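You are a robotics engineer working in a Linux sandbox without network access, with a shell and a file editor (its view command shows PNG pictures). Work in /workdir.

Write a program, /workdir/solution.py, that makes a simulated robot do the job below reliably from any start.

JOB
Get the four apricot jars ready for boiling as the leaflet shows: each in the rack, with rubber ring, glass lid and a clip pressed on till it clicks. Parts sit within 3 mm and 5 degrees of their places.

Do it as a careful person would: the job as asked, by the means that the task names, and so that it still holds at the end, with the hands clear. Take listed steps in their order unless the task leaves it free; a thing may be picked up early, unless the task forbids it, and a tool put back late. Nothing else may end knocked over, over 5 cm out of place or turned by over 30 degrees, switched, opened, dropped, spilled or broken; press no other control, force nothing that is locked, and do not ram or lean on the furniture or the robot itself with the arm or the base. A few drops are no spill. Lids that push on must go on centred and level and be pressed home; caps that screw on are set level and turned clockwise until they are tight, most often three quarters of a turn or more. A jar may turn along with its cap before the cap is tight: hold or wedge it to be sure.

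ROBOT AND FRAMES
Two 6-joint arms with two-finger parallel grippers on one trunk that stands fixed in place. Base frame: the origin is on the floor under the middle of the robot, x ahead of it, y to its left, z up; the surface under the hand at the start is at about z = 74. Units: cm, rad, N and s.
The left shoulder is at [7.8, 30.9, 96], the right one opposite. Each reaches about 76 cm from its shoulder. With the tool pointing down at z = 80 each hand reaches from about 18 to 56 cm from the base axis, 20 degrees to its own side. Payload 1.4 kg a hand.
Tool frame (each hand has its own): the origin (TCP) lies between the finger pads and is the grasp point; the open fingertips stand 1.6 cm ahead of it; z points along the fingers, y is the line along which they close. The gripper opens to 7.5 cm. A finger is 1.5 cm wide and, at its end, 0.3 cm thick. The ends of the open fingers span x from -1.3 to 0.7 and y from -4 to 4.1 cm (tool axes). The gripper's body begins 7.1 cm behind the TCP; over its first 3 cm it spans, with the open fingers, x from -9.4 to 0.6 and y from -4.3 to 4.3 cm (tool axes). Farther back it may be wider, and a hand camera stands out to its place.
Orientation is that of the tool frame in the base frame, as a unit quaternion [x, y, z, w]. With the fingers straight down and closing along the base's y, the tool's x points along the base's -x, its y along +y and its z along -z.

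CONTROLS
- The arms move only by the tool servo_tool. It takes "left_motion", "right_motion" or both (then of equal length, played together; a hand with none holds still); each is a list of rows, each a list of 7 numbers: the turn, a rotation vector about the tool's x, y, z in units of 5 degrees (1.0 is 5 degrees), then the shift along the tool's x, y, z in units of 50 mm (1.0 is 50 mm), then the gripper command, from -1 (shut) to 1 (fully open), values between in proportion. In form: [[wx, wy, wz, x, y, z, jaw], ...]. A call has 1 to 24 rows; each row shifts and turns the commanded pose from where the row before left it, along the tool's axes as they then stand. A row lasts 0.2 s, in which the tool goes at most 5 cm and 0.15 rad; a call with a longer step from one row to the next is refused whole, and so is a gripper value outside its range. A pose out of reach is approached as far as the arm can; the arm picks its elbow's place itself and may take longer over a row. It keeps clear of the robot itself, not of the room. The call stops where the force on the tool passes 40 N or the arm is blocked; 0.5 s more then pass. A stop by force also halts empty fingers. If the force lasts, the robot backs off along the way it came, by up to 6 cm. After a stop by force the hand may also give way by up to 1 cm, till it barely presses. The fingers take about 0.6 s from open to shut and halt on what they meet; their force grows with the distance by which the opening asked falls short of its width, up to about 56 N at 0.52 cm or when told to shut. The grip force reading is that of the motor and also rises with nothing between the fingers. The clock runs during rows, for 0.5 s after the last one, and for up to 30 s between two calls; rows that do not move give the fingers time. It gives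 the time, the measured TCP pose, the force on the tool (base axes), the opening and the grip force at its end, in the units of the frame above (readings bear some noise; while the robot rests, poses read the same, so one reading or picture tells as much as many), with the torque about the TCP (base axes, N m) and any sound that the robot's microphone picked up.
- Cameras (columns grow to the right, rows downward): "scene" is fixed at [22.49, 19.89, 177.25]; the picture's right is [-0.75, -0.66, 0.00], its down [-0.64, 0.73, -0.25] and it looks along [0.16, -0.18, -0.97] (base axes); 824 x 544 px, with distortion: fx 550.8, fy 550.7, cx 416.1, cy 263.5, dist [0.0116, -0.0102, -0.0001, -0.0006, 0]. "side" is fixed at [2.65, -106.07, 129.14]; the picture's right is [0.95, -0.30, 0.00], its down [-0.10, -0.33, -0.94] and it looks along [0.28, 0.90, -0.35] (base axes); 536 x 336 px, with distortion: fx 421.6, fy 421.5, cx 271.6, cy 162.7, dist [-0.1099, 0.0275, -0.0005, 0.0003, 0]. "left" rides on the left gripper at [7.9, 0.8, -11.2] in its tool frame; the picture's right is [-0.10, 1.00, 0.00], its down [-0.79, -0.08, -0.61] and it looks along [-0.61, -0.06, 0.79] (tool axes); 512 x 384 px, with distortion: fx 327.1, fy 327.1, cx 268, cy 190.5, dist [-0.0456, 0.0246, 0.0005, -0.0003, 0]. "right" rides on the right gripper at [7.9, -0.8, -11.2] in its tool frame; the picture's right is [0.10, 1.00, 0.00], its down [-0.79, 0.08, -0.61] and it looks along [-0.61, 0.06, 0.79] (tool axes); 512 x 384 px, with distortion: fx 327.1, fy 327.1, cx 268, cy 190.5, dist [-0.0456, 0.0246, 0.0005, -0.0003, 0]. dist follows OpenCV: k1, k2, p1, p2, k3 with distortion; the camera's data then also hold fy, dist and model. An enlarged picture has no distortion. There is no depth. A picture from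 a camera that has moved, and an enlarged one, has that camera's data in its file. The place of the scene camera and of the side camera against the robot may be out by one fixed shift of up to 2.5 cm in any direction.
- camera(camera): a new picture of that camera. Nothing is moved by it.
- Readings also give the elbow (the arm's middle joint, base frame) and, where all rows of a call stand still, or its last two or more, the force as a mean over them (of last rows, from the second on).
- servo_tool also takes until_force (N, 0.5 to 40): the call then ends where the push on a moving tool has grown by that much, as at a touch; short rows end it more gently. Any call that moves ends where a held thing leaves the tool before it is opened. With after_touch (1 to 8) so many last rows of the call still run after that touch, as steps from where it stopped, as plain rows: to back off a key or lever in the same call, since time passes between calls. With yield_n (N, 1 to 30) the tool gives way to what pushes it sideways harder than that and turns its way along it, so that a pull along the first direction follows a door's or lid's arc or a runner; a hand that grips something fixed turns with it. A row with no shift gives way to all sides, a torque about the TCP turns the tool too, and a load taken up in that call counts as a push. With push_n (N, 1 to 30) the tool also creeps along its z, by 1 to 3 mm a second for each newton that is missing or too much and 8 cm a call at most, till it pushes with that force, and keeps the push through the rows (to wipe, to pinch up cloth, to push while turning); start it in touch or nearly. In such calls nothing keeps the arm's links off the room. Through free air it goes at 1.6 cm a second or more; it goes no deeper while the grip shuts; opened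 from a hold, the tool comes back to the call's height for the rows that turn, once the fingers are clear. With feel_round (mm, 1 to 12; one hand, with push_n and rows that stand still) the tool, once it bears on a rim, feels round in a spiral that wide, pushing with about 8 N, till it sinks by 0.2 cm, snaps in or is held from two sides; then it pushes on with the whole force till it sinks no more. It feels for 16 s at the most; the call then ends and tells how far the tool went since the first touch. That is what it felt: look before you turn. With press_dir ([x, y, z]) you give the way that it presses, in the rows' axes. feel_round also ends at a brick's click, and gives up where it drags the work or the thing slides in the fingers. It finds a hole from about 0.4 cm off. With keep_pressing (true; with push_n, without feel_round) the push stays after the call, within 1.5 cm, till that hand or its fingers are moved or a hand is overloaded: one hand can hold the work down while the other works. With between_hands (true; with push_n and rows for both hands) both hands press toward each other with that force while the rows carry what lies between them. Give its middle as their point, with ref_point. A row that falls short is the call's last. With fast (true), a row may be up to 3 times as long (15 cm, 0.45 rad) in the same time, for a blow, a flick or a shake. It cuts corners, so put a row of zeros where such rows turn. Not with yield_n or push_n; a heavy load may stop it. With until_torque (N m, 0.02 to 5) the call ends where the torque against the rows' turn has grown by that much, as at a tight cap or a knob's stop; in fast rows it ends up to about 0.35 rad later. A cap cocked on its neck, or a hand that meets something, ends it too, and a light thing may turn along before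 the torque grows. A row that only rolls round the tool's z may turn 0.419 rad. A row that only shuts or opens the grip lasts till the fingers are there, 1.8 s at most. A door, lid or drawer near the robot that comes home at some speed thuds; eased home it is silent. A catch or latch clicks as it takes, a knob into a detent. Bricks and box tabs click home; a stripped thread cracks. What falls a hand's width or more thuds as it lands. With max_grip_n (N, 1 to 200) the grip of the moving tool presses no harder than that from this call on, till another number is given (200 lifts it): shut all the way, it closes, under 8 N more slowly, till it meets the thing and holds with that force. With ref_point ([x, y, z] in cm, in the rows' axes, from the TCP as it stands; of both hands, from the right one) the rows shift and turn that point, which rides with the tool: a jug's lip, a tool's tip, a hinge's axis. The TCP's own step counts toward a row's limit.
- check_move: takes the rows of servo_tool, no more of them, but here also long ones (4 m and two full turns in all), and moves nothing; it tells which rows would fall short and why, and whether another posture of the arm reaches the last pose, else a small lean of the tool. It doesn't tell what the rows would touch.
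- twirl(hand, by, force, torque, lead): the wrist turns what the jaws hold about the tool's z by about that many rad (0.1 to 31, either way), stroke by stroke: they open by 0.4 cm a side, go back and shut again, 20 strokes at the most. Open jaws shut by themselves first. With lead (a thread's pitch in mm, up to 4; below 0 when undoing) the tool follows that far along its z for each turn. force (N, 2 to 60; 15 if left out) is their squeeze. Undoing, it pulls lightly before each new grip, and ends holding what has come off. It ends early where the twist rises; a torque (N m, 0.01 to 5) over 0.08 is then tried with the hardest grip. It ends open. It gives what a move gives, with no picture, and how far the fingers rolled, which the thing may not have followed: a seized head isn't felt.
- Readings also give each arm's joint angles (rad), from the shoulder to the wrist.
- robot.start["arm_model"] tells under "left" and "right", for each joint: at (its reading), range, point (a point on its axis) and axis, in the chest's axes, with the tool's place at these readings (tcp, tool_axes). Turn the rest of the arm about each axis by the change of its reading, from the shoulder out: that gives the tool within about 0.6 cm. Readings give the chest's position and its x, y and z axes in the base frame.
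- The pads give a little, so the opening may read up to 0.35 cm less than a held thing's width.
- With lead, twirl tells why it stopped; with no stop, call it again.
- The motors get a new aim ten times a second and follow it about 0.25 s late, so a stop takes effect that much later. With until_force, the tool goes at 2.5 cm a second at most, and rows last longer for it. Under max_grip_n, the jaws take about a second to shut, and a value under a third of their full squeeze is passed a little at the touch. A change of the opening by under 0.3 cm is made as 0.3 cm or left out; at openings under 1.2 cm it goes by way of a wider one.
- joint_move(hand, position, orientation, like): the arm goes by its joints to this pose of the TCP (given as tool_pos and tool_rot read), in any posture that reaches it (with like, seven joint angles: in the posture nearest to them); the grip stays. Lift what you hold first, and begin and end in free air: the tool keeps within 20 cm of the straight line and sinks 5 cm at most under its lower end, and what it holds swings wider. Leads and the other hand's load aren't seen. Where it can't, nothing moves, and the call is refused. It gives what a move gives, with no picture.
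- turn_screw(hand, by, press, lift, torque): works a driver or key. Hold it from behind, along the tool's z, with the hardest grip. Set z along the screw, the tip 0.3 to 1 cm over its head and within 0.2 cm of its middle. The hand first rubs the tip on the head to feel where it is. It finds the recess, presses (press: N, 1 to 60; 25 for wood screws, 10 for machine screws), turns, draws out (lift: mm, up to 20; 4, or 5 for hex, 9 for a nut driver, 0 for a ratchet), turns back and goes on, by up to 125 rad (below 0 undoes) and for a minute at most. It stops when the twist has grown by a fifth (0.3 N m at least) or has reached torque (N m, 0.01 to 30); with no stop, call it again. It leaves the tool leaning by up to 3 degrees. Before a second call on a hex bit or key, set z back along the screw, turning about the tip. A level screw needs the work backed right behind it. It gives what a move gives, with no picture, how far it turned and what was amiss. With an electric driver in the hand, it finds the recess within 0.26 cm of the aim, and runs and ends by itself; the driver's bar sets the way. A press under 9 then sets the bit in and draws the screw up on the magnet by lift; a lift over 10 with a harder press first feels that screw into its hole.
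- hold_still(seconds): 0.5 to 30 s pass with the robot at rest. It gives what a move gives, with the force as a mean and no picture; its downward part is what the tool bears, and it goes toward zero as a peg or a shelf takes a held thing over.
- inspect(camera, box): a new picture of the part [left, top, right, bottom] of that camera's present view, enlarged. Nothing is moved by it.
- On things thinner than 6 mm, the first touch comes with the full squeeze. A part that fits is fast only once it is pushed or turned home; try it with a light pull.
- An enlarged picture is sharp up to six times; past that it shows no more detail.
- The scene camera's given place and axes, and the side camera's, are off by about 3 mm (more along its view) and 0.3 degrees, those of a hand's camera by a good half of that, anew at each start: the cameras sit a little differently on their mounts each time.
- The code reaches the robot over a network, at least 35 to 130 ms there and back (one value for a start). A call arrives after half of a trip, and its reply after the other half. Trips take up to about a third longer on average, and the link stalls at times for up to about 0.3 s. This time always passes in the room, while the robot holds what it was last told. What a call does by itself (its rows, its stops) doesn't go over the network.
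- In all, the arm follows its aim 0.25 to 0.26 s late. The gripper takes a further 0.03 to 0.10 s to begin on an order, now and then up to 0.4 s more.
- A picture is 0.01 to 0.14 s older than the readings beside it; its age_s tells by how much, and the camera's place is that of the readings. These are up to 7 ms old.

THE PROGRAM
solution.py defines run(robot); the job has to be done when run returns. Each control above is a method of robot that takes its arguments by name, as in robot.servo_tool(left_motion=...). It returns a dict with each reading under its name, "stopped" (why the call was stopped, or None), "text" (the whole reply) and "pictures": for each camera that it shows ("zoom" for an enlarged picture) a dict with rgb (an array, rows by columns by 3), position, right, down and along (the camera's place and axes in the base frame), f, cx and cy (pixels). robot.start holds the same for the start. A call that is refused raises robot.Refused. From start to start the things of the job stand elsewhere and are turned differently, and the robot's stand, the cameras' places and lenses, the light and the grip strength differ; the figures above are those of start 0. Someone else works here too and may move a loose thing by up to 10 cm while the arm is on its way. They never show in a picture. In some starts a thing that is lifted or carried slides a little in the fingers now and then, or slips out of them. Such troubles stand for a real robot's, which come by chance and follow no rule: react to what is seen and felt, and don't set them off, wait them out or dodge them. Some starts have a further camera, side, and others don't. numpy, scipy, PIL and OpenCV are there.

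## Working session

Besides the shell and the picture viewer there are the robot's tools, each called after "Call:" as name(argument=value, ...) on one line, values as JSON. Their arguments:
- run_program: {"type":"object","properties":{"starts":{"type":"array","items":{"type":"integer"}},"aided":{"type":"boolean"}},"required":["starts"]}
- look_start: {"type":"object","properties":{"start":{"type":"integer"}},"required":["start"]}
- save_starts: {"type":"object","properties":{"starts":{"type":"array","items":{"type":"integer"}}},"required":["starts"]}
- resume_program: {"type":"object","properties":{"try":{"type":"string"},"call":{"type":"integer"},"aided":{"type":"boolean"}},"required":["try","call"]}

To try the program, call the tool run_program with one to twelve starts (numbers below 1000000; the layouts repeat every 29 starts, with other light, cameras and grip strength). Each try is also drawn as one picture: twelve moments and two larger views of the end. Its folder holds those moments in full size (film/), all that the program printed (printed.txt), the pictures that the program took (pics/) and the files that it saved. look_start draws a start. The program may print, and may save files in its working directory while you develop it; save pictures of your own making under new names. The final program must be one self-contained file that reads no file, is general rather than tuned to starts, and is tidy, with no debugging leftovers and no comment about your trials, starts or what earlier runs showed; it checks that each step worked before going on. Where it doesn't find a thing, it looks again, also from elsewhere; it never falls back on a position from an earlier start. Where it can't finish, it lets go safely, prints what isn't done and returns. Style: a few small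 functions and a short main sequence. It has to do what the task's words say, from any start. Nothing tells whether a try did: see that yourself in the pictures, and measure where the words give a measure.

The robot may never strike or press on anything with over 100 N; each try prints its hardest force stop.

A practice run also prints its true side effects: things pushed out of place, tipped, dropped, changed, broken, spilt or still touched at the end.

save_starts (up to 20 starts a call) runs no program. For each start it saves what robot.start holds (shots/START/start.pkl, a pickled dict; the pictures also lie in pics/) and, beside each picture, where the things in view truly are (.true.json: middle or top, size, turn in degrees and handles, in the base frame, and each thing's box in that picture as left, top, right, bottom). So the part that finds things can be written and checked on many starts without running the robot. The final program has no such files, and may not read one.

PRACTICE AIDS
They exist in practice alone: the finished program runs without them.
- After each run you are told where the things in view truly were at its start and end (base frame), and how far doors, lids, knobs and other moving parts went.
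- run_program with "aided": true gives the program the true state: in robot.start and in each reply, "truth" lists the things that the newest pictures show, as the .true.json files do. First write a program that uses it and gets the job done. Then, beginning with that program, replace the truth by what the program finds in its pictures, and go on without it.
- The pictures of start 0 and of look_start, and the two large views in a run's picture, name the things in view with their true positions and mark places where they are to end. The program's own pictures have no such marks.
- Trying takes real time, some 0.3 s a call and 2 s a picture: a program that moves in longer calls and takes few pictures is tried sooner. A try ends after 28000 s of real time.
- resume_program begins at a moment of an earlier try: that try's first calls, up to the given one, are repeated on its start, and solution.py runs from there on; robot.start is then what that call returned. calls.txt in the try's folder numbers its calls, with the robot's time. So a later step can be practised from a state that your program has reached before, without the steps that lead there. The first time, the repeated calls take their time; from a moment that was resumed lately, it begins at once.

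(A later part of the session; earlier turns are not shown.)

```bash
cd /workdir; cat src/p8_skills.py
```

```text
# ---------------------------------------------------------------- getting to know the arms

SIGHTINGS = 7
TELLING = np.array([1.5, 1.5, 1.5, 1, 1, 0.6])
SEARCH_SPOTS = np.array([(x, y, MAT) for x, y in [(24, 26), (24, -2), (24, -26), (45, -25), (62, -15), (45, 5), (62, 25), (45, 40)]])


def park(room, arm):
    if room.rack is None:
        arm.resync()
        arm.go(PARK[arm.side])
    elif norm(arm.miss(PARK[arm.side])) > 6:
        travel(room, arm, PARK[arm.side])


def find_fingers(arm):
    """Correct the camera's mount by where the open fingers show in its picture."""
    tips = search(arm.look(apply(arm.T, CUBE * [1, 4.8, 2])), "fingers", [arm.T], 0.8, [0.003] * 3 + [0.4] * 3)
    if tips.score > 0.45:
        arm.mount = inv(tips.T) @ arm.T @ arm.mount


def outlooks(room, arm, spot):
    """Roomy poses from which the hand's camera sees a spot, with their joint angles."""
    obstacles, found = room.obstacles(), []
    for yaw, back, z, lean in itertools.product(YAWS, (0, 7, 14, 22, 30), (88, 95), (-0.15, 0.1, 0.35, 0.6)):
        T = aim(yaw, lean, spot * [1, 1, 0] + rot(Z * yaw) @ [-back, 0, z])
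        u = arm.solve(T, 0.2)
        if u is not None and arm.sees(T, spot, 70) and min(clearance(T, OPEN, obstacles)) > 5:
            found.append((u, T))
    return found


def overview(arm, options, spot):
    """The outlook that shows most of a spot's surroundings, and from as near above as may be."""
    return max(options, key=lambda option: 40 * arm.sees(option[1], spot + circle(14, 0), 0).mean()
               - norm((option[1] @ arm.mount)[:2, 3] - spot[:2]) - 3 * abs(option[0][5]))


def sight_rack(room, arm, trust):
    """The hand camera's true pose and its weight, judged by the rack's holes; None if too few show."""
    view = arm.look(apply(room.rack, circle(12 if arm.sightings else 17, 0)))
    match = match_holes(view, room.rack, trust)
    if match is None or len(match[0]) < 12:
        return None
    arm.white = white_of(view, room.rack) if not arm.sightings else arm.white
    return camera_from_holes(view, room.rack, *match)


def calibrate(room, arm):
    """Learn the arm's errors from looks at the rack out of postures that differ as much as they can.
    Where the looks disagree, it begins anew."""
    find_fingers(arm)
    options, visited, odd = outlooks(room, arm, room.rack[:3, 3]), [], 0
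    while options and len(arm.sightings) < SIGHTINGS and len(visited) < 2 * SIGHTINGS + 2:
        if arm.sightings:
            u, T = max(options, key=lambda option: min(norm((option[0] - other) * TELLING) for other in visited))
        else:
            u, T = overview(arm, options, room.rack[:3, 3])
        options = [option for option in options if norm(option[0] - u) > 0.2]
        visited.append(u)
        with contextlib.suppress(Trouble):
            travel(room, arm, T)
            sighting = sight_rack(room, arm, 1.0 if arm.sightings else 0.2)
            odd += sighting is not None and not arm.learn(*sighting)
        if odd == 2:
            arm.sightings, arm.error, odd = [], 0 * arm.error, 0
    park(room, arm)


def look_around(room):
    """Search with the hands' cameras for what the fixed camera does not show."""
    for spot in SEARCH_SPOTS:
        arm = room.left if spot[1] > 0 else room.right
        options = outlooks(room, arm, spot) if any(map(room.missing, KINDS)) else []
        if options:
            with contextlib.suppress(Trouble):
                park(room, arm.other)
                travel(room, arm, overview(arm, options, spot)[1])
                room.scan(arm, arm.look(), 2)


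# ---------------------------------------------------------------- taking and setting down

LYING = {"jar": [np.eye(3), rot(Y * np.pi / 2), rot(X * np.pi / 2)], "ring": [np.eye(3)], "lid": [np.eye(3)], "clip": [rot(X * roll * DEG) for roll in (0, 65, 90, -65, -90, 180)]}
DROP = {"jar": -0.2, "ring": 1.05, "lid": 0.1, "clip": 0.1}
IN_VIEW = {"jar": 0.75, "ring": 1.0, "lid": 1.0, "clip": 1.0}
GATE = {"jar": 3.6, "ring": 1.5, "lid": 1.8, "clip": 3.0}
TIP = np.array([0.1, 0, 1.55])
PUSHES = list(range(8, 30, 3))


def close_up(arm, kind, T):
    return arm.look(Thing(kind, T).middle + CUBE * [4.3, 4.3, 4.5 if kind == "jar" else 2])


def locate(arm, kind, T, within=1.5, others=()):
    """The thing expected at T, or else in one of the other poses, as the hand's camera sees it from here.
    None if two pictures do not show it."""
    for _ in range(2):
        view = close_up(arm, kind, T)
        thing = search(view, kind, [T], within, CLOSELY)
        if len(others) and thing.score < 0.45:
            thing = likeliest_of([thing, search(view, kind, [T, *others], within, FREELY)])
        if thing.score > SURE:
            return thing
    return None


def expect(arm, thing, within):
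    seen = locate(arm, thing.kind, thing.T, within)
    if seen is None:
        raise Trouble("a %s is not where it was seen" % thing.kind)
    return seen


def vantage(room, arm, hover, points, share):
    """The nearest pose behind or before a hover from which the hand's camera sees that share of the points."""
    ahead, obstacles = unit((hover @ arm.mount)[:3, 2] * [1, 1, 0]), cKDTree(room.obstacles())

    def rate(T):
        way = norm(T - hover)
        free = way == 0 or arm.solve(T, 0.03) is not None and leeway(arm, T, obstacles) > 1.2
        return min(arm.sees(T, points, 8).mean(), share) - 0.015 * way - (not free)

    return best([shift(Z * up - ahead * back) @ hover for back in range(-4, 21, 2) for up in (0, 4)], rate)[1]


def sink(arm, T, point, height):
    """From a hover, bring a point of the hand to that height straight above where T has it."""
    for limit in (1.5 * DEG, 2.3 * DEG):
        if arm.skew(T, point) > limit:
            arm.go(arm.above(T, point, max(height + 1.5, -arm.miss(T, point)[2])))
    above = arm.above(T, point, height)
    stopped = arm.stroke(above, point)
    arm.trim(above, point)
    return stopped


def lower(arm, T, point, gate):
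    """Straight down from a hover till the point of the hand is where T has it, lined up at the gate's height."""
    stopped = sink(arm, T, point, gate) or arm.stroke(T, point, speed=0.7)
    if not stopped and arm.miss(T, point)[2] < -0.15:
        stopped = arm.stroke(T, point)
    if stopped or arm.miss(T, point)[2] < -0.6:
        raise Trouble("the %s hand met something on its way down" % arm.side)
    arm.trim(T, point, tries=2)


def rise(arm, height, point=(0, 0, 0)):
    arm.stroke(shift(Z * height) @ arm.T, point, speed=1.5)
    arm.resync()


def sits(thing, seat, play):
    """Whether a thing is level and down in its seat, and no farther than play from its middle."""
    off = thing.middle - Thing(thing.kind, seat).middle
    return norm(off[:2]) < play and abs(off[2]) < 0.85 and thing.tilt < 4.5 * DEG


def found_seated(room, thing):
    """Note a thing as seated if it turns out to sit in a holder that was left in doubt."""
    for holder in list(room.touched):
        if room.due(holder) == thing.kind != "clip" and sits(thing, room.seat(thing.kind, holder), 0.7):
            room.settle(thing, holder)
    return thing.holder is not None


def approach(room, arm, thing, T, pad):
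    """Hover over a thing with the hand at T in its frame; tells whether it lies as was thought."""
    travel(room, arm, vantage(room, arm, arm.above(thing.T @ T, pad, HOVER), thing.points, IN_VIEW[thing.kind]))
    turns = [R for R in rests(thing.kind) if thing.kind == "clip" or R[:, 2] @ thing.T[:3, 2] > 0.5]
    seen = locate(arm, thing.kind, thing.T, 2.5, [resting(thing.kind, R, thing.foot) for R in turns])
    if seen is None or any(clash(seen, other) for other in room.things if other is not thing):
        room.distrust(thing)
        raise Trouble("a %s is not where it was seen" % thing.kind)
    change, thing.T, thing.score = inv(thing.T) @ seen.T, seen.T, seen.score
    return not found_seated(room, thing) and norm(change[:3, 3]) < 2 and norm(rotvec(change)) < 14 * DEG


def shove(arm, T):
    """Come down astride a ring or a lid and close the fingers just to its width, which pushes it to the hand's middle."""
    lower(arm, T, FLAT_PAD, 2.0)
    arm.jaws(2 * RIM, rows=2)
    arm.jaws(6.6)
    rise(arm, 3.0, FLAT_PAD)


def straighten(room, thing, holder):
    """Nudge a ring or a lid that hangs askew on the jar, so that it drops into place. False if it is no case for that."""
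    askew = norm((thing.middle - room.seat(thing.kind, holder)[:3, 3])) < 1.6 and 3 * DEG < thing.tilt < 25 * DEG
    nudge = askew and thing.nudges < 4 and plan_nudge(room, thing)
    if not nudge:
        return False
    (arm, T), leaning = nudge, thing.T[:3, 2]
    thing.nudges += 1
    park(room, arm.other)
    arm.jaws(OPEN)
    if approach(room, arm, thing, T, FLAT_PAD) and norm(thing.T[:3, 2] - leaning) < 5 * DEG:
        shove(arm, thing.T @ T)
        arm.jaws(OPEN)
        rise(arm, 3.0, FLAT_PAD)
        approach(room, arm, thing, T, FLAT_PAD)
    return True


def open_gap(arm, ring, grip):
    """Push a ring against its peg, so that a finger fits in on the other side."""
    shove(arm, ring.T @ astride(grip))
    arm.jaws(grip.opening)
    arm.go(arm.above(ring.T @ grip.T, grip.pad, 4.5))
    arm.stroke(arm.above(ring.T @ grip.T, grip.pad, 2.5), grip.pad)
    ring.T = expect(arm, ring, 1.5).T


def take_hold(room, arm, thing, grip):
    """Shut the fingers on a thing; from here on it is the arm's load."""
    arm.jaws(0, grip.force)
    if not grip.widths[0] < arm.width < grip.widths[1]:
        arm.jaws(grip.opening, rows=2)
        room.distrust(thing)
        raise Trouble("the fingers missed a %s" % thing.kind)
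    held = inv(arm.T) @ thing.T
    if thing.kind == "clip":
        across = held[:3, np.abs(held[1, :3]).argmax()]
        held = shift(grip.pad) @ turn(np.cross(across, Y) * np.sign(across[1])) @ shift(-grip.pad) @ held
    arm.source = thing
    arm.load, arm.grip = Thing(thing.kind, shift(-Y * apply(held @ grip.T, grip.pad)[1]) @ held), grip
    room.things = [other for other in room.things if other is not thing]


def pick(room, arm, thing, grip):
    """Lift a thing; False if it lay otherwise than was thought, so that the move has to be planned again."""
    tight = threaded(room, thing)
    arm.jaws(OPEN if tight else grip.opening)
    if not approach(room, arm, thing, astride(grip) if tight else grip.T, grip.pad):
        return False
    if tight:
        open_gap(arm, thing, grip)
        if found_seated(room, thing):
            return False
    elif thing.kind != "jar":
        sink(arm, thing.T @ grip.T, grip.pad, 3.0)
        thing.T = (locate(arm, thing.kind, thing.T, 1.0) or thing).T
    lower(arm, thing.T @ grip.T, grip.pad, 1.5 if tight else 2.5)
    take_hold(room, arm, thing, grip)
    rise(arm, 4.0, grip.pad)
    return True


def draw_nearer(room, lid):
    """Slide a lid that lies too far for a grip towards the shoulder, with the shut fingers pressed on its top."""
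    arm = min((room.left, room.right), key=lambda arm: norm(arm.base - lid.middle))
    inward, obstacles = unit((arm.base - lid.middle) * [1, 1, 0]), room.obstacles(lid)
    touches = [aim(heading(-inward), lean, lid.middle + inward + Z * 0.6) @ turn(Z * roll) @ shift(-TIP)
               for lean in LEANS for roll in (0, 0.8, -0.8, 1.5, -1.5)]
    rating, T = best(touches, lambda T: ease(room, arm, T, 0, obstacles) + T[2, 2] ** 2)
    if rating == -np.inf:
        raise Trouble("a lid is out of reach")
    park(room, arm.other)
    arm.jaws(OPEN)
    before = lid.middle
    approach(room, arm, lid, inv(lid.T) @ T, TIP)
    T = shift(lid.middle - before) @ T
    arm.jaws(0, 10)
    lower(arm, T, TIP, 2.0)
    arm.go(shift(-Z * 2.5) @ T, shift(inward * 5.5 - Z * 2.5) @ T, speed=1)
    rise(arm, HOVER, TIP)
    lid.T = shift(inward * 4.5) @ lid.T


def check_load(arm):
    """See how the load sits in the fingers now."""
    load, T, pad = arm.load, arm.T, shift(arm.grip.pad)
    view = close_up(arm, load.kind, T @ load.T)
    slides = ([np.eye(4)] + [shift(way) for way in (0.6 * X, -0.6 * X, -0.6 * Z, 0.6 * Z, 1.2 * Z)]
              + [pad @ turn(axis * angle) @ inv(pad) for axis in ([Y, X] if load.kind == "ring" else [Y])
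                 for angle in (0.2, -0.2, 0.45, -0.45)])
    fits = [fit(view, load.kind, T @ slide @ load.T, [0.05, 0.08, 0.05, 0.3, 0.08, 0.3], T[:3, :3]) for slide in slides]
    seen = max(fits, key=lambda thing: thing.score + 0.03 * (thing is fits[0]))
    if seen.score < 0.17 or seen.colour < 0.06 or arm.width < arm.grip.widths[0]:
        raise Trouble("a %s has slipped in the fingers" % load.kind)
    load.T = inv(T) @ seen.T


def hold_over(room, arm, goal):
    travel(room, arm, arm.above(goal @ inv(arm.load.T), arm.load.T[:3, 3], HOVER + (arm.load.kind == "clip")))
    check_load(arm)


def carry(room, arm, goals):
    """Bring the load over the handiest of the goals, and return that one."""
    rating, goal = best_goal(room, arm, arm.load, arm.load.T, arm.grip.opening, goals)
    if rating == -np.inf:
        raise Trouble("the %s cannot be set down as it is held" % arm.load.kind)
    hold_over(room, arm, goal)
    return goal


def release(room, arm):
    """Let go of the load and rise; it is a loose thing again."""
    thing = Thing(arm.load.kind, arm.T @ arm.load.T, 1.0)
    arm.jaws(max(arm.grip.opening, 1.6), rows=2)
    arm.load = None
    room.things.append(thing)
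    rise(arm, HOVER - 0.5, arm.grip.pad)
    return thing


def set_down(room, arm, goals):
    goal = carry(room, arm, goals)
    lower(arm, goal @ inv(arm.load.T), arm.load.T[:3, 3], 2.5)
    thing = release(room, arm)
    thing.T = settled(thing.kind, goal)


def hand_over(room, holder):
    """Pass the clip from the right hand to the left, which takes it across its legs; returns its goals."""
    giver, taker = room.right, room.left
    check_load(giver)
    grip, goals = plan_take(room, holder)
    travel(room, giver, plan_meeting(room, grip))
    check_load(giver)
    clip = Thing("clip", giver.T @ giver.load.T)
    taker.jaws(OPEN)
    travel(room, taker, taker.above(clip.T @ grip.T, grip.pad, HOVER))
    clip = expect(taker, clip, 2.5)
    sink(taker, clip.T @ grip.T, grip.pad, 3.5)
    clip = expect(taker, clip, 1.0)
    lower(taker, clip.T @ grip.T, grip.pad, 2.5)
    take_hold(room, taker, clip, grip)
    giver.jaws(4.0, rows=2)
    giver.load = None
    giver.go(giver.T @ BACK_OUT, speed=2)
    park(room, giver)
    return goals


# ---------------------------------------------------------------- putting the jars together

def true_seat(room, arm, kind, holder):
    """The seat's place as the hand's camera shows it: by the rack's holes for a jar, else by the part below."""
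    seat = room.seat(kind, holder)[:3, 3]
    if kind == "jar":
        travel(room, arm, vantage(room, arm, arm.T, apply(room.rack, DISC), 0.6))
        sighting = sight_rack(room, arm, 0.3)
        place = sighting and apply(arm.T @ arm.mount @ inv(sighting[0]), seat)
    else:
        below = room.stack(holder)[-1]
        if kind == "lid":
            travel(room, arm, vantage(room, arm, arm.T, below.points, 0.55))
        seen, top = locate(arm, below.kind, below.T, 1.0), JAR_TOP * (below.kind == "jar")
        place = apply(seen.T, Z * top) + Z * (SEAT[kind] - SEAT[below.kind] - top) if seen and seen.tilt < 5.5 * DEG else None
    if place is None or norm(place - seat) > 1.3:
        room.doubt(holder)
        raise Trouble("the seat for a %s is not where it was" % kind)
    return place


def press(arm):
    """Give the held clip short, straight pushes, each harder than the last, till it is heard to snap on; then let up."""
    point = arm.load.T[:3, 3]
    arm.stroke(shift(-Z * 0.8) @ arm.T, point)
    start, touch = arm.u, arm.T
    for count in range(1, len(PUSHES) + 1):
        rising = PUSHES[:count]
        stopped = arm.bear(start, point, rising + rising[-1:] + rising[::-1])
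        if arm.snapped or stopped or norm(arm.miss(touch, point)[:2]) > 0.75:
            break
    arm.bear(start, point, (not stopped) * np.array([5, 2, 0, 0]))


def slip_over(arm, T):
    """Lower the held clip till it hovers just over the lid's middle; False if a leg lands on the lid's edge."""
    hooks, middle, close = apply(arm.load.T, -Z * 2.1), arm.load.T[:3, 3], shift(Z * 0.4) @ T
    sink(arm, T, hooks, GATE["clip"])
    for goal, point, short in ((arm.above(T, hooks, 1.1), hooks, 0.6), (close, middle, 1.3)):
        if arm.stroke(goal, point, speed=0.7) or arm.miss(goal, point)[2] < -short or norm(arm.miss(goal, point)[:2]) > 0.7:
            return False
    arm.trim(close, middle, tries=3)
    return True


def snap_on(room, arm, holder, goal):
    """Line the clip up from close above and press it on. It only takes in the lid's very middle."""
    arm.snapped, nudge = False, np.zeros(3)
    along, across = iter([0, 0.15, -0.15, 0.28, -0.28]), iter([0, 0.2, -0.2])
    while np.isfinite(nudge).all():
        sink(arm, goal @ inv(arm.load.T), arm.load.T[:3, 3], GATE["clip"] + 0.5)
        check_load(arm)
        goal = pose(goal[:3, :3], true_seat(room, arm, "clip", holder))
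        if slip_over(arm, goal @ shift(nudge) @ inv(arm.load.T)):
            press(arm)
            nudge[1] = next(across, np.nan)
        else:
            nudge[0] = next(along, np.nan)
        if arm.snapped:
            return
        rise(arm, GATE["clip"] + 1.0 + (goal - arm.T @ arm.load.T)[2, 3], arm.load.T[:3, 3])
    raise Trouble("a clip did not snap on")


def seat_load(room, arm, holder):
    """Bring the load down into its seat, a clip till it snaps on; returns its pose there."""
    kind = arm.load.kind
    goal = carry(room, arm, turned(room.seat(kind, holder), kind))
    goal = pose(goal[:3, :3], true_seat(room, arm, kind, holder))
    if norm((goal - arm.T @ arm.load.T)[:2, 3]) > 1.6:
        hold_over(room, arm, goal)
    room.touched.add(holder)
    if kind == "clip":
        snap_on(room, arm, holder, goal)
    else:
        lower(arm, shift(Z * DROP[kind]) @ goal @ inv(arm.load.T), arm.load.T[:3, 3], GATE[kind])
    return goal


def install(room, arm, holder):
    """Put the load in its seat and check that it sits there. If it lies askew it counts as loose."""
    goal = seat_load(room, arm, holder)
    thing = release(room, arm)
    if thing.kind != "clip":
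        travel(room, arm, vantage(room, arm, arm.T, thing.points, IN_VIEW[thing.kind]))
        leaning = [resting(thing.kind, R, Thing(thing.kind, goal).foot) for R in rests(thing.kind)[:9]]
        seen = locate(arm, thing.kind, goal, 1.5, leaning)
        if seen is None:
            raise Trouble("a %s is not where it was put" % thing.kind)
        thing.T = seen.T
    if thing.kind == "clip" or sits(thing, goal, 0.8 if thing.kind == "jar" else 0.4):
        room.settle(thing, holder)


def advance(room, kind, holder):
    """Make one move towards getting a thing of that kind into the holder."""
    if not room.loose(kind):
        room.mirages = []
        raise Trouble("no %s is in sight" % kind)
    if kind in ("ring", "lid") and any(straighten(room, thing, holder) for thing in room.loose(kind)):
        return
    move = plan(room, kind, holder)
    if move is None and kind == "lid":
        return draw_nearer(room, room.loose(kind)[0])
    if move is None:
        raise Trouble("no %s can be taken" % kind)
    park(room, move.arm.other)
    if not pick(room, move.arm, move.thing, move.grip):
        return
    arm, goals = (move.arm, move.goals) if move.goals else (room.left, hand_over(room, holder))
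    if norm(goals[0][:3, 3] - room.seat(kind, holder)[:3, 3]) < 1:
        install(room, arm, holder)
    else:
        set_down(room, arm, goals)


def clear_hand(room, arm):
    """Get a hand empty and out of the way."""
    if arm.T[2, 3] < 92:
        arm.jaws(arm.asked)
        rise(arm, 6.5)
    if arm.load and arm.width < arm.grip.widths[0]:
        arm.load = None
    if arm.load:
        with contextlib.suppress(Trouble):
            check_load(arm)
        put_aside(room, arm)
    park(room, arm)


def clear_hands(room):
    """Clear the right hand first, unless the left one is in its way."""
    with contextlib.suppress(Trouble):
        clear_hand(room, room.right)
    clear_hand(room, room.left)
    clear_hand(room, room.right)


def put_aside(room, arm):
    """Set the load down on a free spot, as near as may be to where it came from."""
    load = arm.load
    lie = [rot(Z * yaw) @ R for yaw in YAWS for R in LYING[load.kind]]
    for spot in itertools.islice(free_spots(room, load, arm.source.middle[:2]), 20):
        rating, goal = best_goal(room, arm, load, load.T, arm.grip.opening, [resting(load.kind, R, spot) for R in lie])
        if rating > -np.inf:
            travel(room, arm, arm.above(goal @ inv(load.T), load.T[:3, 3], 4))
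            arm.stroke(goal @ inv(load.T), load.T[:3, 3], speed=0.7)
            release(room, arm)
            return
    raise Trouble("there is no place for the %s in the %s hand" % (load.kind, arm.side))
```

```bash
cd /workdir; cat src/p4_room.py src/p6_survey.py src/p9_main.py
```

```text
# ---------------------------------------------------------------- the things and the room they leave

def circle(radius, z, count=48):
    angles = np.arange(count) * 2 * np.pi / count
    return np.c_[radius * np.cos(angles), radius * np.sin(angles), np.full(count, z)]


def polyline(corners, step):
    """Middles and spans of short pieces of a line through the corners."""
    points, spans = [], []
    for a, b in zip(corners, corners[1:]):
        count = max(1, round(norm(b - a) / step))
        points += [a + (b - a) * (k + 0.5) / count for k in range(count)]
        spans += [(b - a) / count] * count
    return np.array(points), np.array(spans)


# A jar's origin is at its foot, a ring's and a lid's in the middle, a clip's where it bears on the lid.
# A clip's x runs from leg to leg and its y across the strip.
RIM, JAR_TOP, RING_HOLE, PEG, STRIP, LEG = 2.9, 8.4, 2.35, 2.07, 0.8, 3.15
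CLIP = np.array([(0.61, 0, 0), (1.42, 0, 0.75), (2.44, 0, 0.75), (LEG, 0, 0.16), (LEG, 0, -1.8), (3.01, 0, -2.11), (3.29, 0, -2.47)])
CLIP = np.r_[CLIP[::-1] * [-1, 1, 1], CLIP]
FINGER = np.array([(0.65, 0.9, -1.59), (0.65, 0.75, -1.19), (0.65, 0.25, 1.52), (0.65, -0.03, 1.4), (-0.48, 0, 1.54), (-2.11, 0.03, -0.28)])
FINGERS = [(FINGER + Y * OPEN / 2) * [1, side, 1] for side in (1, -1)]
SHAPE = {
    "fingers": np.concatenate(FINGERS),
    "jar": np.concatenate([circle(RIM, z, 20) for z in np.linspace(0, 7.5, 7)] + [circle(r, JAR_TOP, 16) for r in (1.2, 2.3)]),
    "ring": np.r_[circle(RIM, 0.15, 24), circle(RIM, -0.15, 24), circle(1.3, 0, 8)],
    "lid": np.r_[circle(RIM, 0.6, 24), circle(RIM, -0.6, 24), circle(1.5, 0.6, 12)],
    "clip": np.concatenate([polyline(CLIP + Y * y, 0.6)[0] for y in (-STRIP, STRIP)]),
}
SEAT = {"jar": 0.0, "ring": 7.65, "lid": 8.4, "clip": 9.1}
RACK_SHAPE = np.concatenate([circle(3.4, 3.0, 20) + holder for holder in HOLDERS] + [
    polyline(np.array([(x, -3, 4.0), (x, 3, 4.0)]), 0.7)[0] for x in (-11.8, 11.8)])
TRUNK_FRONT = 16.8
TRUNK = np.array([(TRUNK_FRONT - back, y, z) for y in np.arange(-43, 44, 2.0)
                  for back, z in [(0, 78), (0, 81), (0, 84), (0, 86.8), (2.8, 86.8), (5.8, 86.8), (8.8, 86.8)]])
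TRUNK = np.concatenate([TRUNK] + [circle(6.0, z, 16) + (7.8, y, 0) for y in (-30.9, 30.9) for z in np.arange(89, 105, 2.5)])
# Boxes (low and high corner) round the hand, mirrored in y; those of the fingers count from their inner faces.
FINGER_BOXES = np.array([[(-1.2, 0, 0), (0.7, 0.5, 1.57)], [(-2.6, 0, -1.5), (0.8, 0.8, 0)],
                         [(-4.3, 0, -3.5), (0.8, 1.6, -1.5)], [(-7, 0, -7), (0.8, 2.3, -3.5)]])
BODY_BOXES = np.array([[(-9.4, 0, -10), (0.8, 4.8, -7)], [(-8, 0, -14), (-0.8, 3.6, -10)],
                       [(-13, 0, -26), (3, 8, -14)], [(0, 0, -13), (9.6, 2.3, -9.8)]])
HAND_SHAPE = np.concatenate([np.mgrid[tuple(slice(a, b, 1j * (int((b - a) / 2.5) + 2)) for a, b in box.T)].reshape(3, -1).T * [1, side, 1]
                             for box in np.r_[FINGER_BOXES, BODY_BOXES] for side in (1, -1)])
CUBE = np.array(list(itertools.product((-1, 1), repeat=3)))


class Thing:
    def __init__(self, kind, T, score=0.0, colour=1.0):
        self.kind, self.T, self.score, self.colour = kind, T, score, colour
        self.holder, self.nudges = None, 0

    @property
    def points(self):
        return apply(self.T, SHAPE[self.kind])

    @property
    def middle(self):
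        return self.points.mean(0)

    @property
    def foot(self):
        return np.r_[self.middle[:2], self.points[:, 2].min()]

    @property
    def tilt(self):
        return np.arccos(np.clip(self.T[2, 2], -1, 1))


def lying(thing):
    return 45 * DEG < thing.tilt < 135 * DEG


def clash(thing, other):
    """Whether two things would have to share their room, so that one of them is an illusion."""
    apart = thing.middle - other.middle
    if other.holder is not None and thing.kind != other.kind and apart[2] > -1 and thing.colour > 0.06:
        return False
    return norm(apart[:2]) < 1.5 + sum(part.kind != "clip" for part in (thing, other))


def clearance(T, opening, obstacles):
    """Least distance from the fingers and from the rest of the hand at T to the obstacle points."""
    near = (obstacles - T[:3, 3]) @ T[:3, :3]
    near = near[norm(near - [-2, 0, -10], axis=1) < 24]
    near[:, 1] = np.abs(near[:, 1])
    boxes = np.r_[FINGER_BOXES + Y * opening / 2, BODY_BOXES]
    outside = np.maximum(boxes[:, :1] - near, near - boxes[:, 1:])
    gaps = (norm(np.maximum(outside, 0), axis=2) + np.minimum(outside.max(2), 0)).min(1, initial=9)
    up = T[2, :3]
    lowest = T[2, 3] + np.minimum(BODY_BOXES[:, 0] * up, BODY_BOXES[:, 1] * up)[:, [0, 2]].sum(1) - BODY_BOXES[:, 1, 1] * abs(up[1])
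    return gaps[:4].min(), min(gaps[4:].min(), lowest.min() - MAT + 0.4)


# ---------------------------------------------------------------- the survey of the table

KINDS = ("jar", "ring", "lid", "clip")
SURE = 0.22
LIKELY = {"jar": 0.33, "ring": 0.3, "lid": 0.27, "clip": 0.23}
MAP_MIDDLE, MAP_HALF, MAP_DENSITY = np.array([49.0, 7.0]), np.array([33.0, 57.0]), 6
FOOTPRINT = {"jar": (0, 2.4), "ring": (2.3, 2.9), "lid": (0, 2.8), "clip": (0, 3.0)}
MID_HEIGHT = {"jar": MAT + 4.2, "ring": MAT + 1.15, "lid": MAT + 0.5, "clip": MAT + 0.5}


def table_map(view, z):
    return view.plan(shift((*MAP_MIDDLE, z)), MAP_HALF, MAP_DENSITY)


def to_cells(points):
    return np.int32((np.reshape(points, (-1, 3))[:, :2] - MAP_MIDDLE + MAP_HALF) * MAP_DENSITY)


def from_cell(cell, z):
    return np.r_[np.array(cell) / MAP_DENSITY + MAP_MIDDLE - MAP_HALF, z]


def disc(radius):
    return cv2.getStructuringElement(cv2.MORPH_ELLIPSE, (2 * int(radius * MAP_DENSITY) + 1,) * 2)


def blank(image, points, radii):
    for cell, radius in zip(to_cells(points).tolist(), np.broadcast_to(radii, len(points))):
        cv2.circle(image, cell, int(radius * MAP_DENSITY), 0, -1)
    return image


def white_of(view, rack):
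    """The colour cast of a camera, read off the steel rack."""
    plate = view.plan(rack, 8, 4).reshape(-1, 3).astype(float)
    logs = np.log(plate[(plate.max(1) > 40) & (plate.max(1) < 245)] + 8)
    return np.median(logs - logs.mean(1, keepdims=True), 0) if len(logs) else np.zeros(3)


def find_mats(view):
    """Frames and half sizes of the blue mats."""
    blue = np.uint8(tint(table_map(view, MAT), "mat", view.white) > 0.5)
    for step, radius in ((cv2.MORPH_OPEN, 0.4), (cv2.MORPH_CLOSE, 3.0)):
        blue = cv2.morphologyEx(blue, step, disc(radius))
    boxes = [cv2.minAreaRect(patch) for patch in cv2.findContours(blue, cv2.RETR_EXTERNAL, cv2.CHAIN_APPROX_SIMPLE)[0]
             if cv2.contourArea(patch) > 150 * MAP_DENSITY ** 2]
    return [(pose(rot(Z * angle * DEG), from_cell(middle, MAT)), np.array(size) / MAP_DENSITY / 2) for middle, size, angle in boxes]


def find_leaflet(view, rack):
    """Points on the leaflet, which leans back from the nearest long straight edge beyond the rack."""
    half, density, lines = np.array([11.0, 42.0]), 4, []
    for yaw in np.arange(-16, 17) * DEG:
        frame = pose(rot(Z * yaw), (rack[0, 3] + 22, rack[1, 3], TABLE))
        grey = np.log(np.float32(view.plan(frame, half, density)).mean(2) + 8)
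        step = cv2.dilate(np.abs(cv2.blur(cv2.Sobel(grey, cv2.CV_32F, 1, 0), (1, 5))), np.ones((1, 2)))
        cover = cv2.blur(ramp(step, 0.1, 0.25), (1, 40 * density), borderType=cv2.BORDER_CONSTANT)
        _, score, _, place = cv2.minMaxLoc(cover - np.float32(0.015 * np.arange(cover.shape[1]) / density))
        lines.append((score, frame @ shift(np.r_[np.array(place) / density - half, 0])))
    foot = max(lines, key=lambda line: line[0])[1]
    return apply(foot, [(0.45 * z, y, z) for z in np.arange(0, 30, 1.8) for y in np.arange(-22, 23, 1.8)])


def fence(mats):
    """Points that keep the hands from whatever stands beyond the two ends of the table."""
    ends = [y for frame, half in mats for y in apply(frame, CUBE * np.r_[half, 0])[:, 1]]
    ends = (min(ends) - 20, max(ends) + 20) if len(mats) == 2 else ()
    return np.reshape(list(itertools.product(range(43, 80, 3), ends, range(78, 110, 3))), (-1, 3))


def table_top(rgb, white):
    """Which cells of a map show the pale table or something on it."""
    logs = np.log(cv2.GaussianBlur(np.float32(rgb), (0, 0), 1) + 8)
    change = logs - np.median(logs[logs.mean(2) >= np.median(logs[rgb.any(2)].mean(1))], 0)
    pale = (change.mean(2) > -0.55) & (np.ptp(change, axis=2) < 0.22) | (tint(rgb, "mat", white) > 0.5)
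    patches = cv2.connectedComponents(cv2.morphologyEx(np.uint8(pale), cv2.MORPH_OPEN, disc(0.8)))[1]
    sizes = np.bincount(patches[patches > 0], minlength=1)
    top = np.pad(np.uint8(sizes[patches] > 0.2 * sizes.max()), 40)
    return cv2.erode(cv2.morphologyEx(top, cv2.MORPH_CLOSE, disc(5.0)), disc(0.6))[40:-40, 40:-40]


def hints(view, kind):
    """How much each cell of the map speaks for that kind of thing: its colour, or for a clip its corners."""
    rgb = table_map(view, MID_HEIGHT[kind])
    if kind != "clip":
        return np.float32(tint(rgb, kind, view.white) * table_top(rgb, view.white))
    grey = cv2.GaussianBlur(np.log(np.float32(rgb).mean(2) + 20), (0, 0), 0.7)
    return np.clip(np.sqrt(np.abs(cv2.cornerMinEigenVal(grey, 7))), 0, 0.06) * table_top(rgb, view.white)


def likeliest(view, kind, hint, known, doubted):
    """The place that looks most like that kind of thing, apart from where known points show and doubted places."""
    eye, z = view.T[:3, 3], MID_HEIGHT[kind]
    known = known[known[:, 2] < eye[2] - 5]
    growth = (z - eye[2]) / (known[:, 2] - eye[2])
    blank(hint, eye + (known - eye) * growth[:, None], 1.3 * np.maximum(growth - 0.1, 1))
    reach = np.hypot(*np.mgrid[-20:21, -20:21]) / MAP_DENSITY
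    evidence = cv2.filter2D(hint, -1, np.float32((reach >= FOOTPRINT[kind][0]) & (reach <= FOOTPRINT[kind][1])))
    return from_cell(cv2.minMaxLoc(blank(evidence, doubted, 2.5))[3], z)


class SceneCamera:
    """The fixed camera. The room's frame is its own, set to the height at which the rack stands."""

    def __init__(self, robot):
        self.robot, self.lift, self.white, self.wide = robot, 0.0, np.zeros(3), None

    def look(self, points=None):
        """A picture, enlarged on the given points."""
        if points is None:
            view = self.wide = View(self.robot.camera(camera="scene")["pictures"]["scene"])
        else:
            view = View(self.robot.inspect(camera="scene", box=self.wide.box(points))["pictures"]["zoom"])
        view.T, view.white = shift(Z * self.lift) @ view.given, self.white
        return view


class Room:
    """What is known of the table and the things on it."""

    def __init__(self, robot):
        self.scene, self.left, self.right = SceneCamera(robot), Arm(robot, "left"), Arm(robot, "right")
        self.left.other, self.right.other = self.right, self.left
        self.rack, self.things, self.mats, self.pegs, self.fixtures = None, [], [], [], np.zeros((0, 3))
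        self.failures, self.mirages, self.touched, self.unease = [], [], set(), 0.0

    def floor(self, points):
        """Height of whatever lies flat under the points."""
        heights = np.full(np.shape(points)[:-1], TABLE)
        for frame, half in self.mats:
            heights[(np.abs((points - frame[:3, 3]) @ frame[:3, :2]) < half).all(-1)] = MAT
        heights[norm((points - self.rack[:3, 3])[..., :2], axis=-1) < 11.3] = PLATE
        return heights

    def obstacles(self, *but):
        trunk = TRUNK + (self.left.error + self.right.error)[9:12] / 2
        return np.concatenate([trunk, self.fixtures, apply(self.rack, RACK_SHAPE)]
                              + [thing.points for thing in self.things if thing not in but])

    def stack(self, holder):
        return [thing for thing in self.things if thing.holder == holder]

    def due(self, holder):
        """The kind of thing that comes next in a holder; None when it is complete."""
        return (*KINDS, None)[len(self.stack(holder))]

    def beneath(self, point):
        """The seated things right under a point."""
        return [thing for thing in self.things if thing.holder is not None and norm((thing.middle - point)[:2]) < 4.5]

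    def loose(self, kind):
        return [thing for thing in self.things if thing.kind == kind and thing.holder is None]

    def missing(self, kind):
        return len(HOLDERS) - sum(thing.kind == kind for thing in self.things)

    def seat(self, kind, holder):
        """Where that kind of thing belongs in a holder: on the axis of the jar, if that is there."""
        T, stack = self.rack @ shift(HOLDERS[holder] + Z * SEAT[kind]), self.stack(holder)
        return pose(T[:3, :3], np.r_[stack[0].T[:2, 3], T[2, 3]]) if stack else T

    def settle(self, thing, holder):
        """Note that a thing sits in its seat."""
        thing.T, thing.holder = self.seat(thing.kind, holder), holder
        self.touched.discard(holder)

    def doubt(self, holder):
        """Note that the top part in a holder may have come loose."""
        for thing in self.stack(holder)[-1:]:
            thing.holder = None
            self.touched.add(holder)

    def distrust(self, thing):
        """Note that a thing may be an illusion, if it showed only faintly or has been missed there before."""
        if thing.score < 0.3 or any(clash(thing, other) for other in self.failures):
            self.mirages.append(thing)
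        self.failures.append(thing)

    def find_rack(self):
        wide = self.scene.look()
        for middle in (rough_rack(wide), None if self.rack is None else self.rack[:3, 3]):
            rack = None if middle is None else fit_rack(self.scene.look(middle + CUBE * [13, 13, 1]), middle)
            if rack is not None:
                break
        else:
            raise Trouble("the rack is not in sight")
        if self.rack is None:
            self.scene.lift, self.scene.white = PLATE - rack[2, 3], white_of(wide, rack)
            self.rack = shift(Z * self.scene.lift) @ rack
            self.scene.look()
            return
        rack = pose(rack[:3, :3], wide.at_height(wide.project(rack[:3, 3]), PLATE)[0])
        rack = rack if rack[:3, 0] @ self.rack[:3, 0] > 0 else rack @ turn(Z * np.pi)
        for thing in self.things:
            thing.T = rack @ inv(self.rack) @ thing.T
        self.rack = rack

    def identify(self, camera, kinds, spot):
        """Note the thing of one of these kinds that rests about there; tells whether the camera shows a new one."""
        view = camera.look(spot + Z * 2.5 + CUBE * [6.5, 6.5, 2.5])
        thing = likeliest_of(search(view, kind, [resting(kind, R, spot + Z * (kind == "ring")) for R in rests(kind)],
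                                    2.5, ON_THE_TOP) for kind in kinds)
        if thing.score < LIKELY[thing.kind] or any(clash(thing, other) for other in self.things + self.mirages):
            return False
        self.things.append(right_way_round(view, thing) if thing.kind == "jar" and lying(thing) else thing)
        return True

    def find(self, camera, wide, kinds, tries):
        """Look closely at the likeliest places in a whole picture, till all things of these kinds are known."""
        hint, doubted = hints(wide, kinds[-1]), []
        hands = [apply(arm.T, HAND_SHAPE) for arm in (self.left, self.right)]
        busy = [apply(self.rack, 1.1 * DISC)] + self.pegs if "clip" in kinds else []
        while any(map(self.missing, kinds)) and len(doubted) < tries:
            place = likeliest(wide, kinds[-1], hint, np.concatenate([self.obstacles()] + hands + busy), doubted)
            if not self.identify(camera, list(filter(self.missing, kinds)), np.r_[place[:2], self.floor(place)]):
                doubted.append(place)

    def scan(self, camera, wide, tries):
        """Search a whole picture for the missing things. The rings that are found first show where their pegs stand."""
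        for kinds in (["ring"], ["jar"], ["lid"], KINDS):
            if any(map(self.missing, kinds)):
                self.find(camera, wide, kinds, tries * (1 + ("clip" in kinds)))
            for ring in self.loose("ring"):
                if len(self.pegs) < len(HOLDERS) and all(norm(peg.mean(0) - ring.middle) > 4 for peg in self.pegs):
                    self.pegs.append(ring.points)

    def survey(self):
        """Find the rack, the mats, the leaflet and the loose things anew. The arms have to be parked."""
        former = [thing for thing in self.things if thing.holder is None and not self.beneath(thing.middle)]
        self.things = [thing for thing in self.things if thing.holder is not None]
        self.find_rack()
        if not self.mats:
            self.mats = find_mats(self.scene.wide)
            self.fixtures = np.r_[find_leaflet(self.scene.wide, self.rack), fence(self.mats)]
        for holder in self.touched:
            kind = self.due(holder)
            self.identify(self.scene, [kind], Thing(kind, self.seat(kind, holder)).foot - Z * (kind == "ring"))
        for thing in former:
            if self.missing(thing.kind):
                self.identify(self.scene, [thing.kind], np.r_[thing.middle[:2], self.floor(thing.middle)])
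        self.scan(self.scene, self.scene.wide, 3)


# ---------------------------------------------------------------- the job

PATIENCE = 24


def open_steps(room):
    """What is left to do, in the leaflet's order; the far holders come first."""
    far = np.zeros(len(HOLDERS)) if room.rack is None else norm(apply(room.rack, HOLDERS) - room.left.base, axis=1)
    return [(kind, holder) for level, kind in enumerate(KINDS) for holder in np.argsort(-far).tolist()
            if len(room.stack(holder)) <= level]


def get_ready(room):
    """With the hands empty and parked, find the things; get to know the arms if that is not done yet."""
    clear_hands(room)
    room.left.go(OUT_OF_SIGHT)
    room.survey()
    park(room, room.left)
    for arm in (room.left, room.right):
        if len(arm.sightings) < 4:
            calibrate(room, arm)
    look_around(room)


def run(robot):
    room, ready, tries = Room(robot), False, collections.Counter()
    while open_steps(room) and tries[open_steps(room)[0]] < PATIENCE:
        step = open_steps(room)[0]
        room.unease = 0.04 * min(tries[step], 10)
        tries[step] += 1
        try:
            if ready:
                advance(room, *step)
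            else:
                get_ready(room)
            ready = True
        except (Trouble, robot.Refused) as trouble:
            print(trouble)
            ready = False
    with contextlib.suppress(Trouble, robot.Refused):
        clear_hands(room)
    print("not done:", open_steps(room)) if open_steps(room) else print("all four jars are ready")
```

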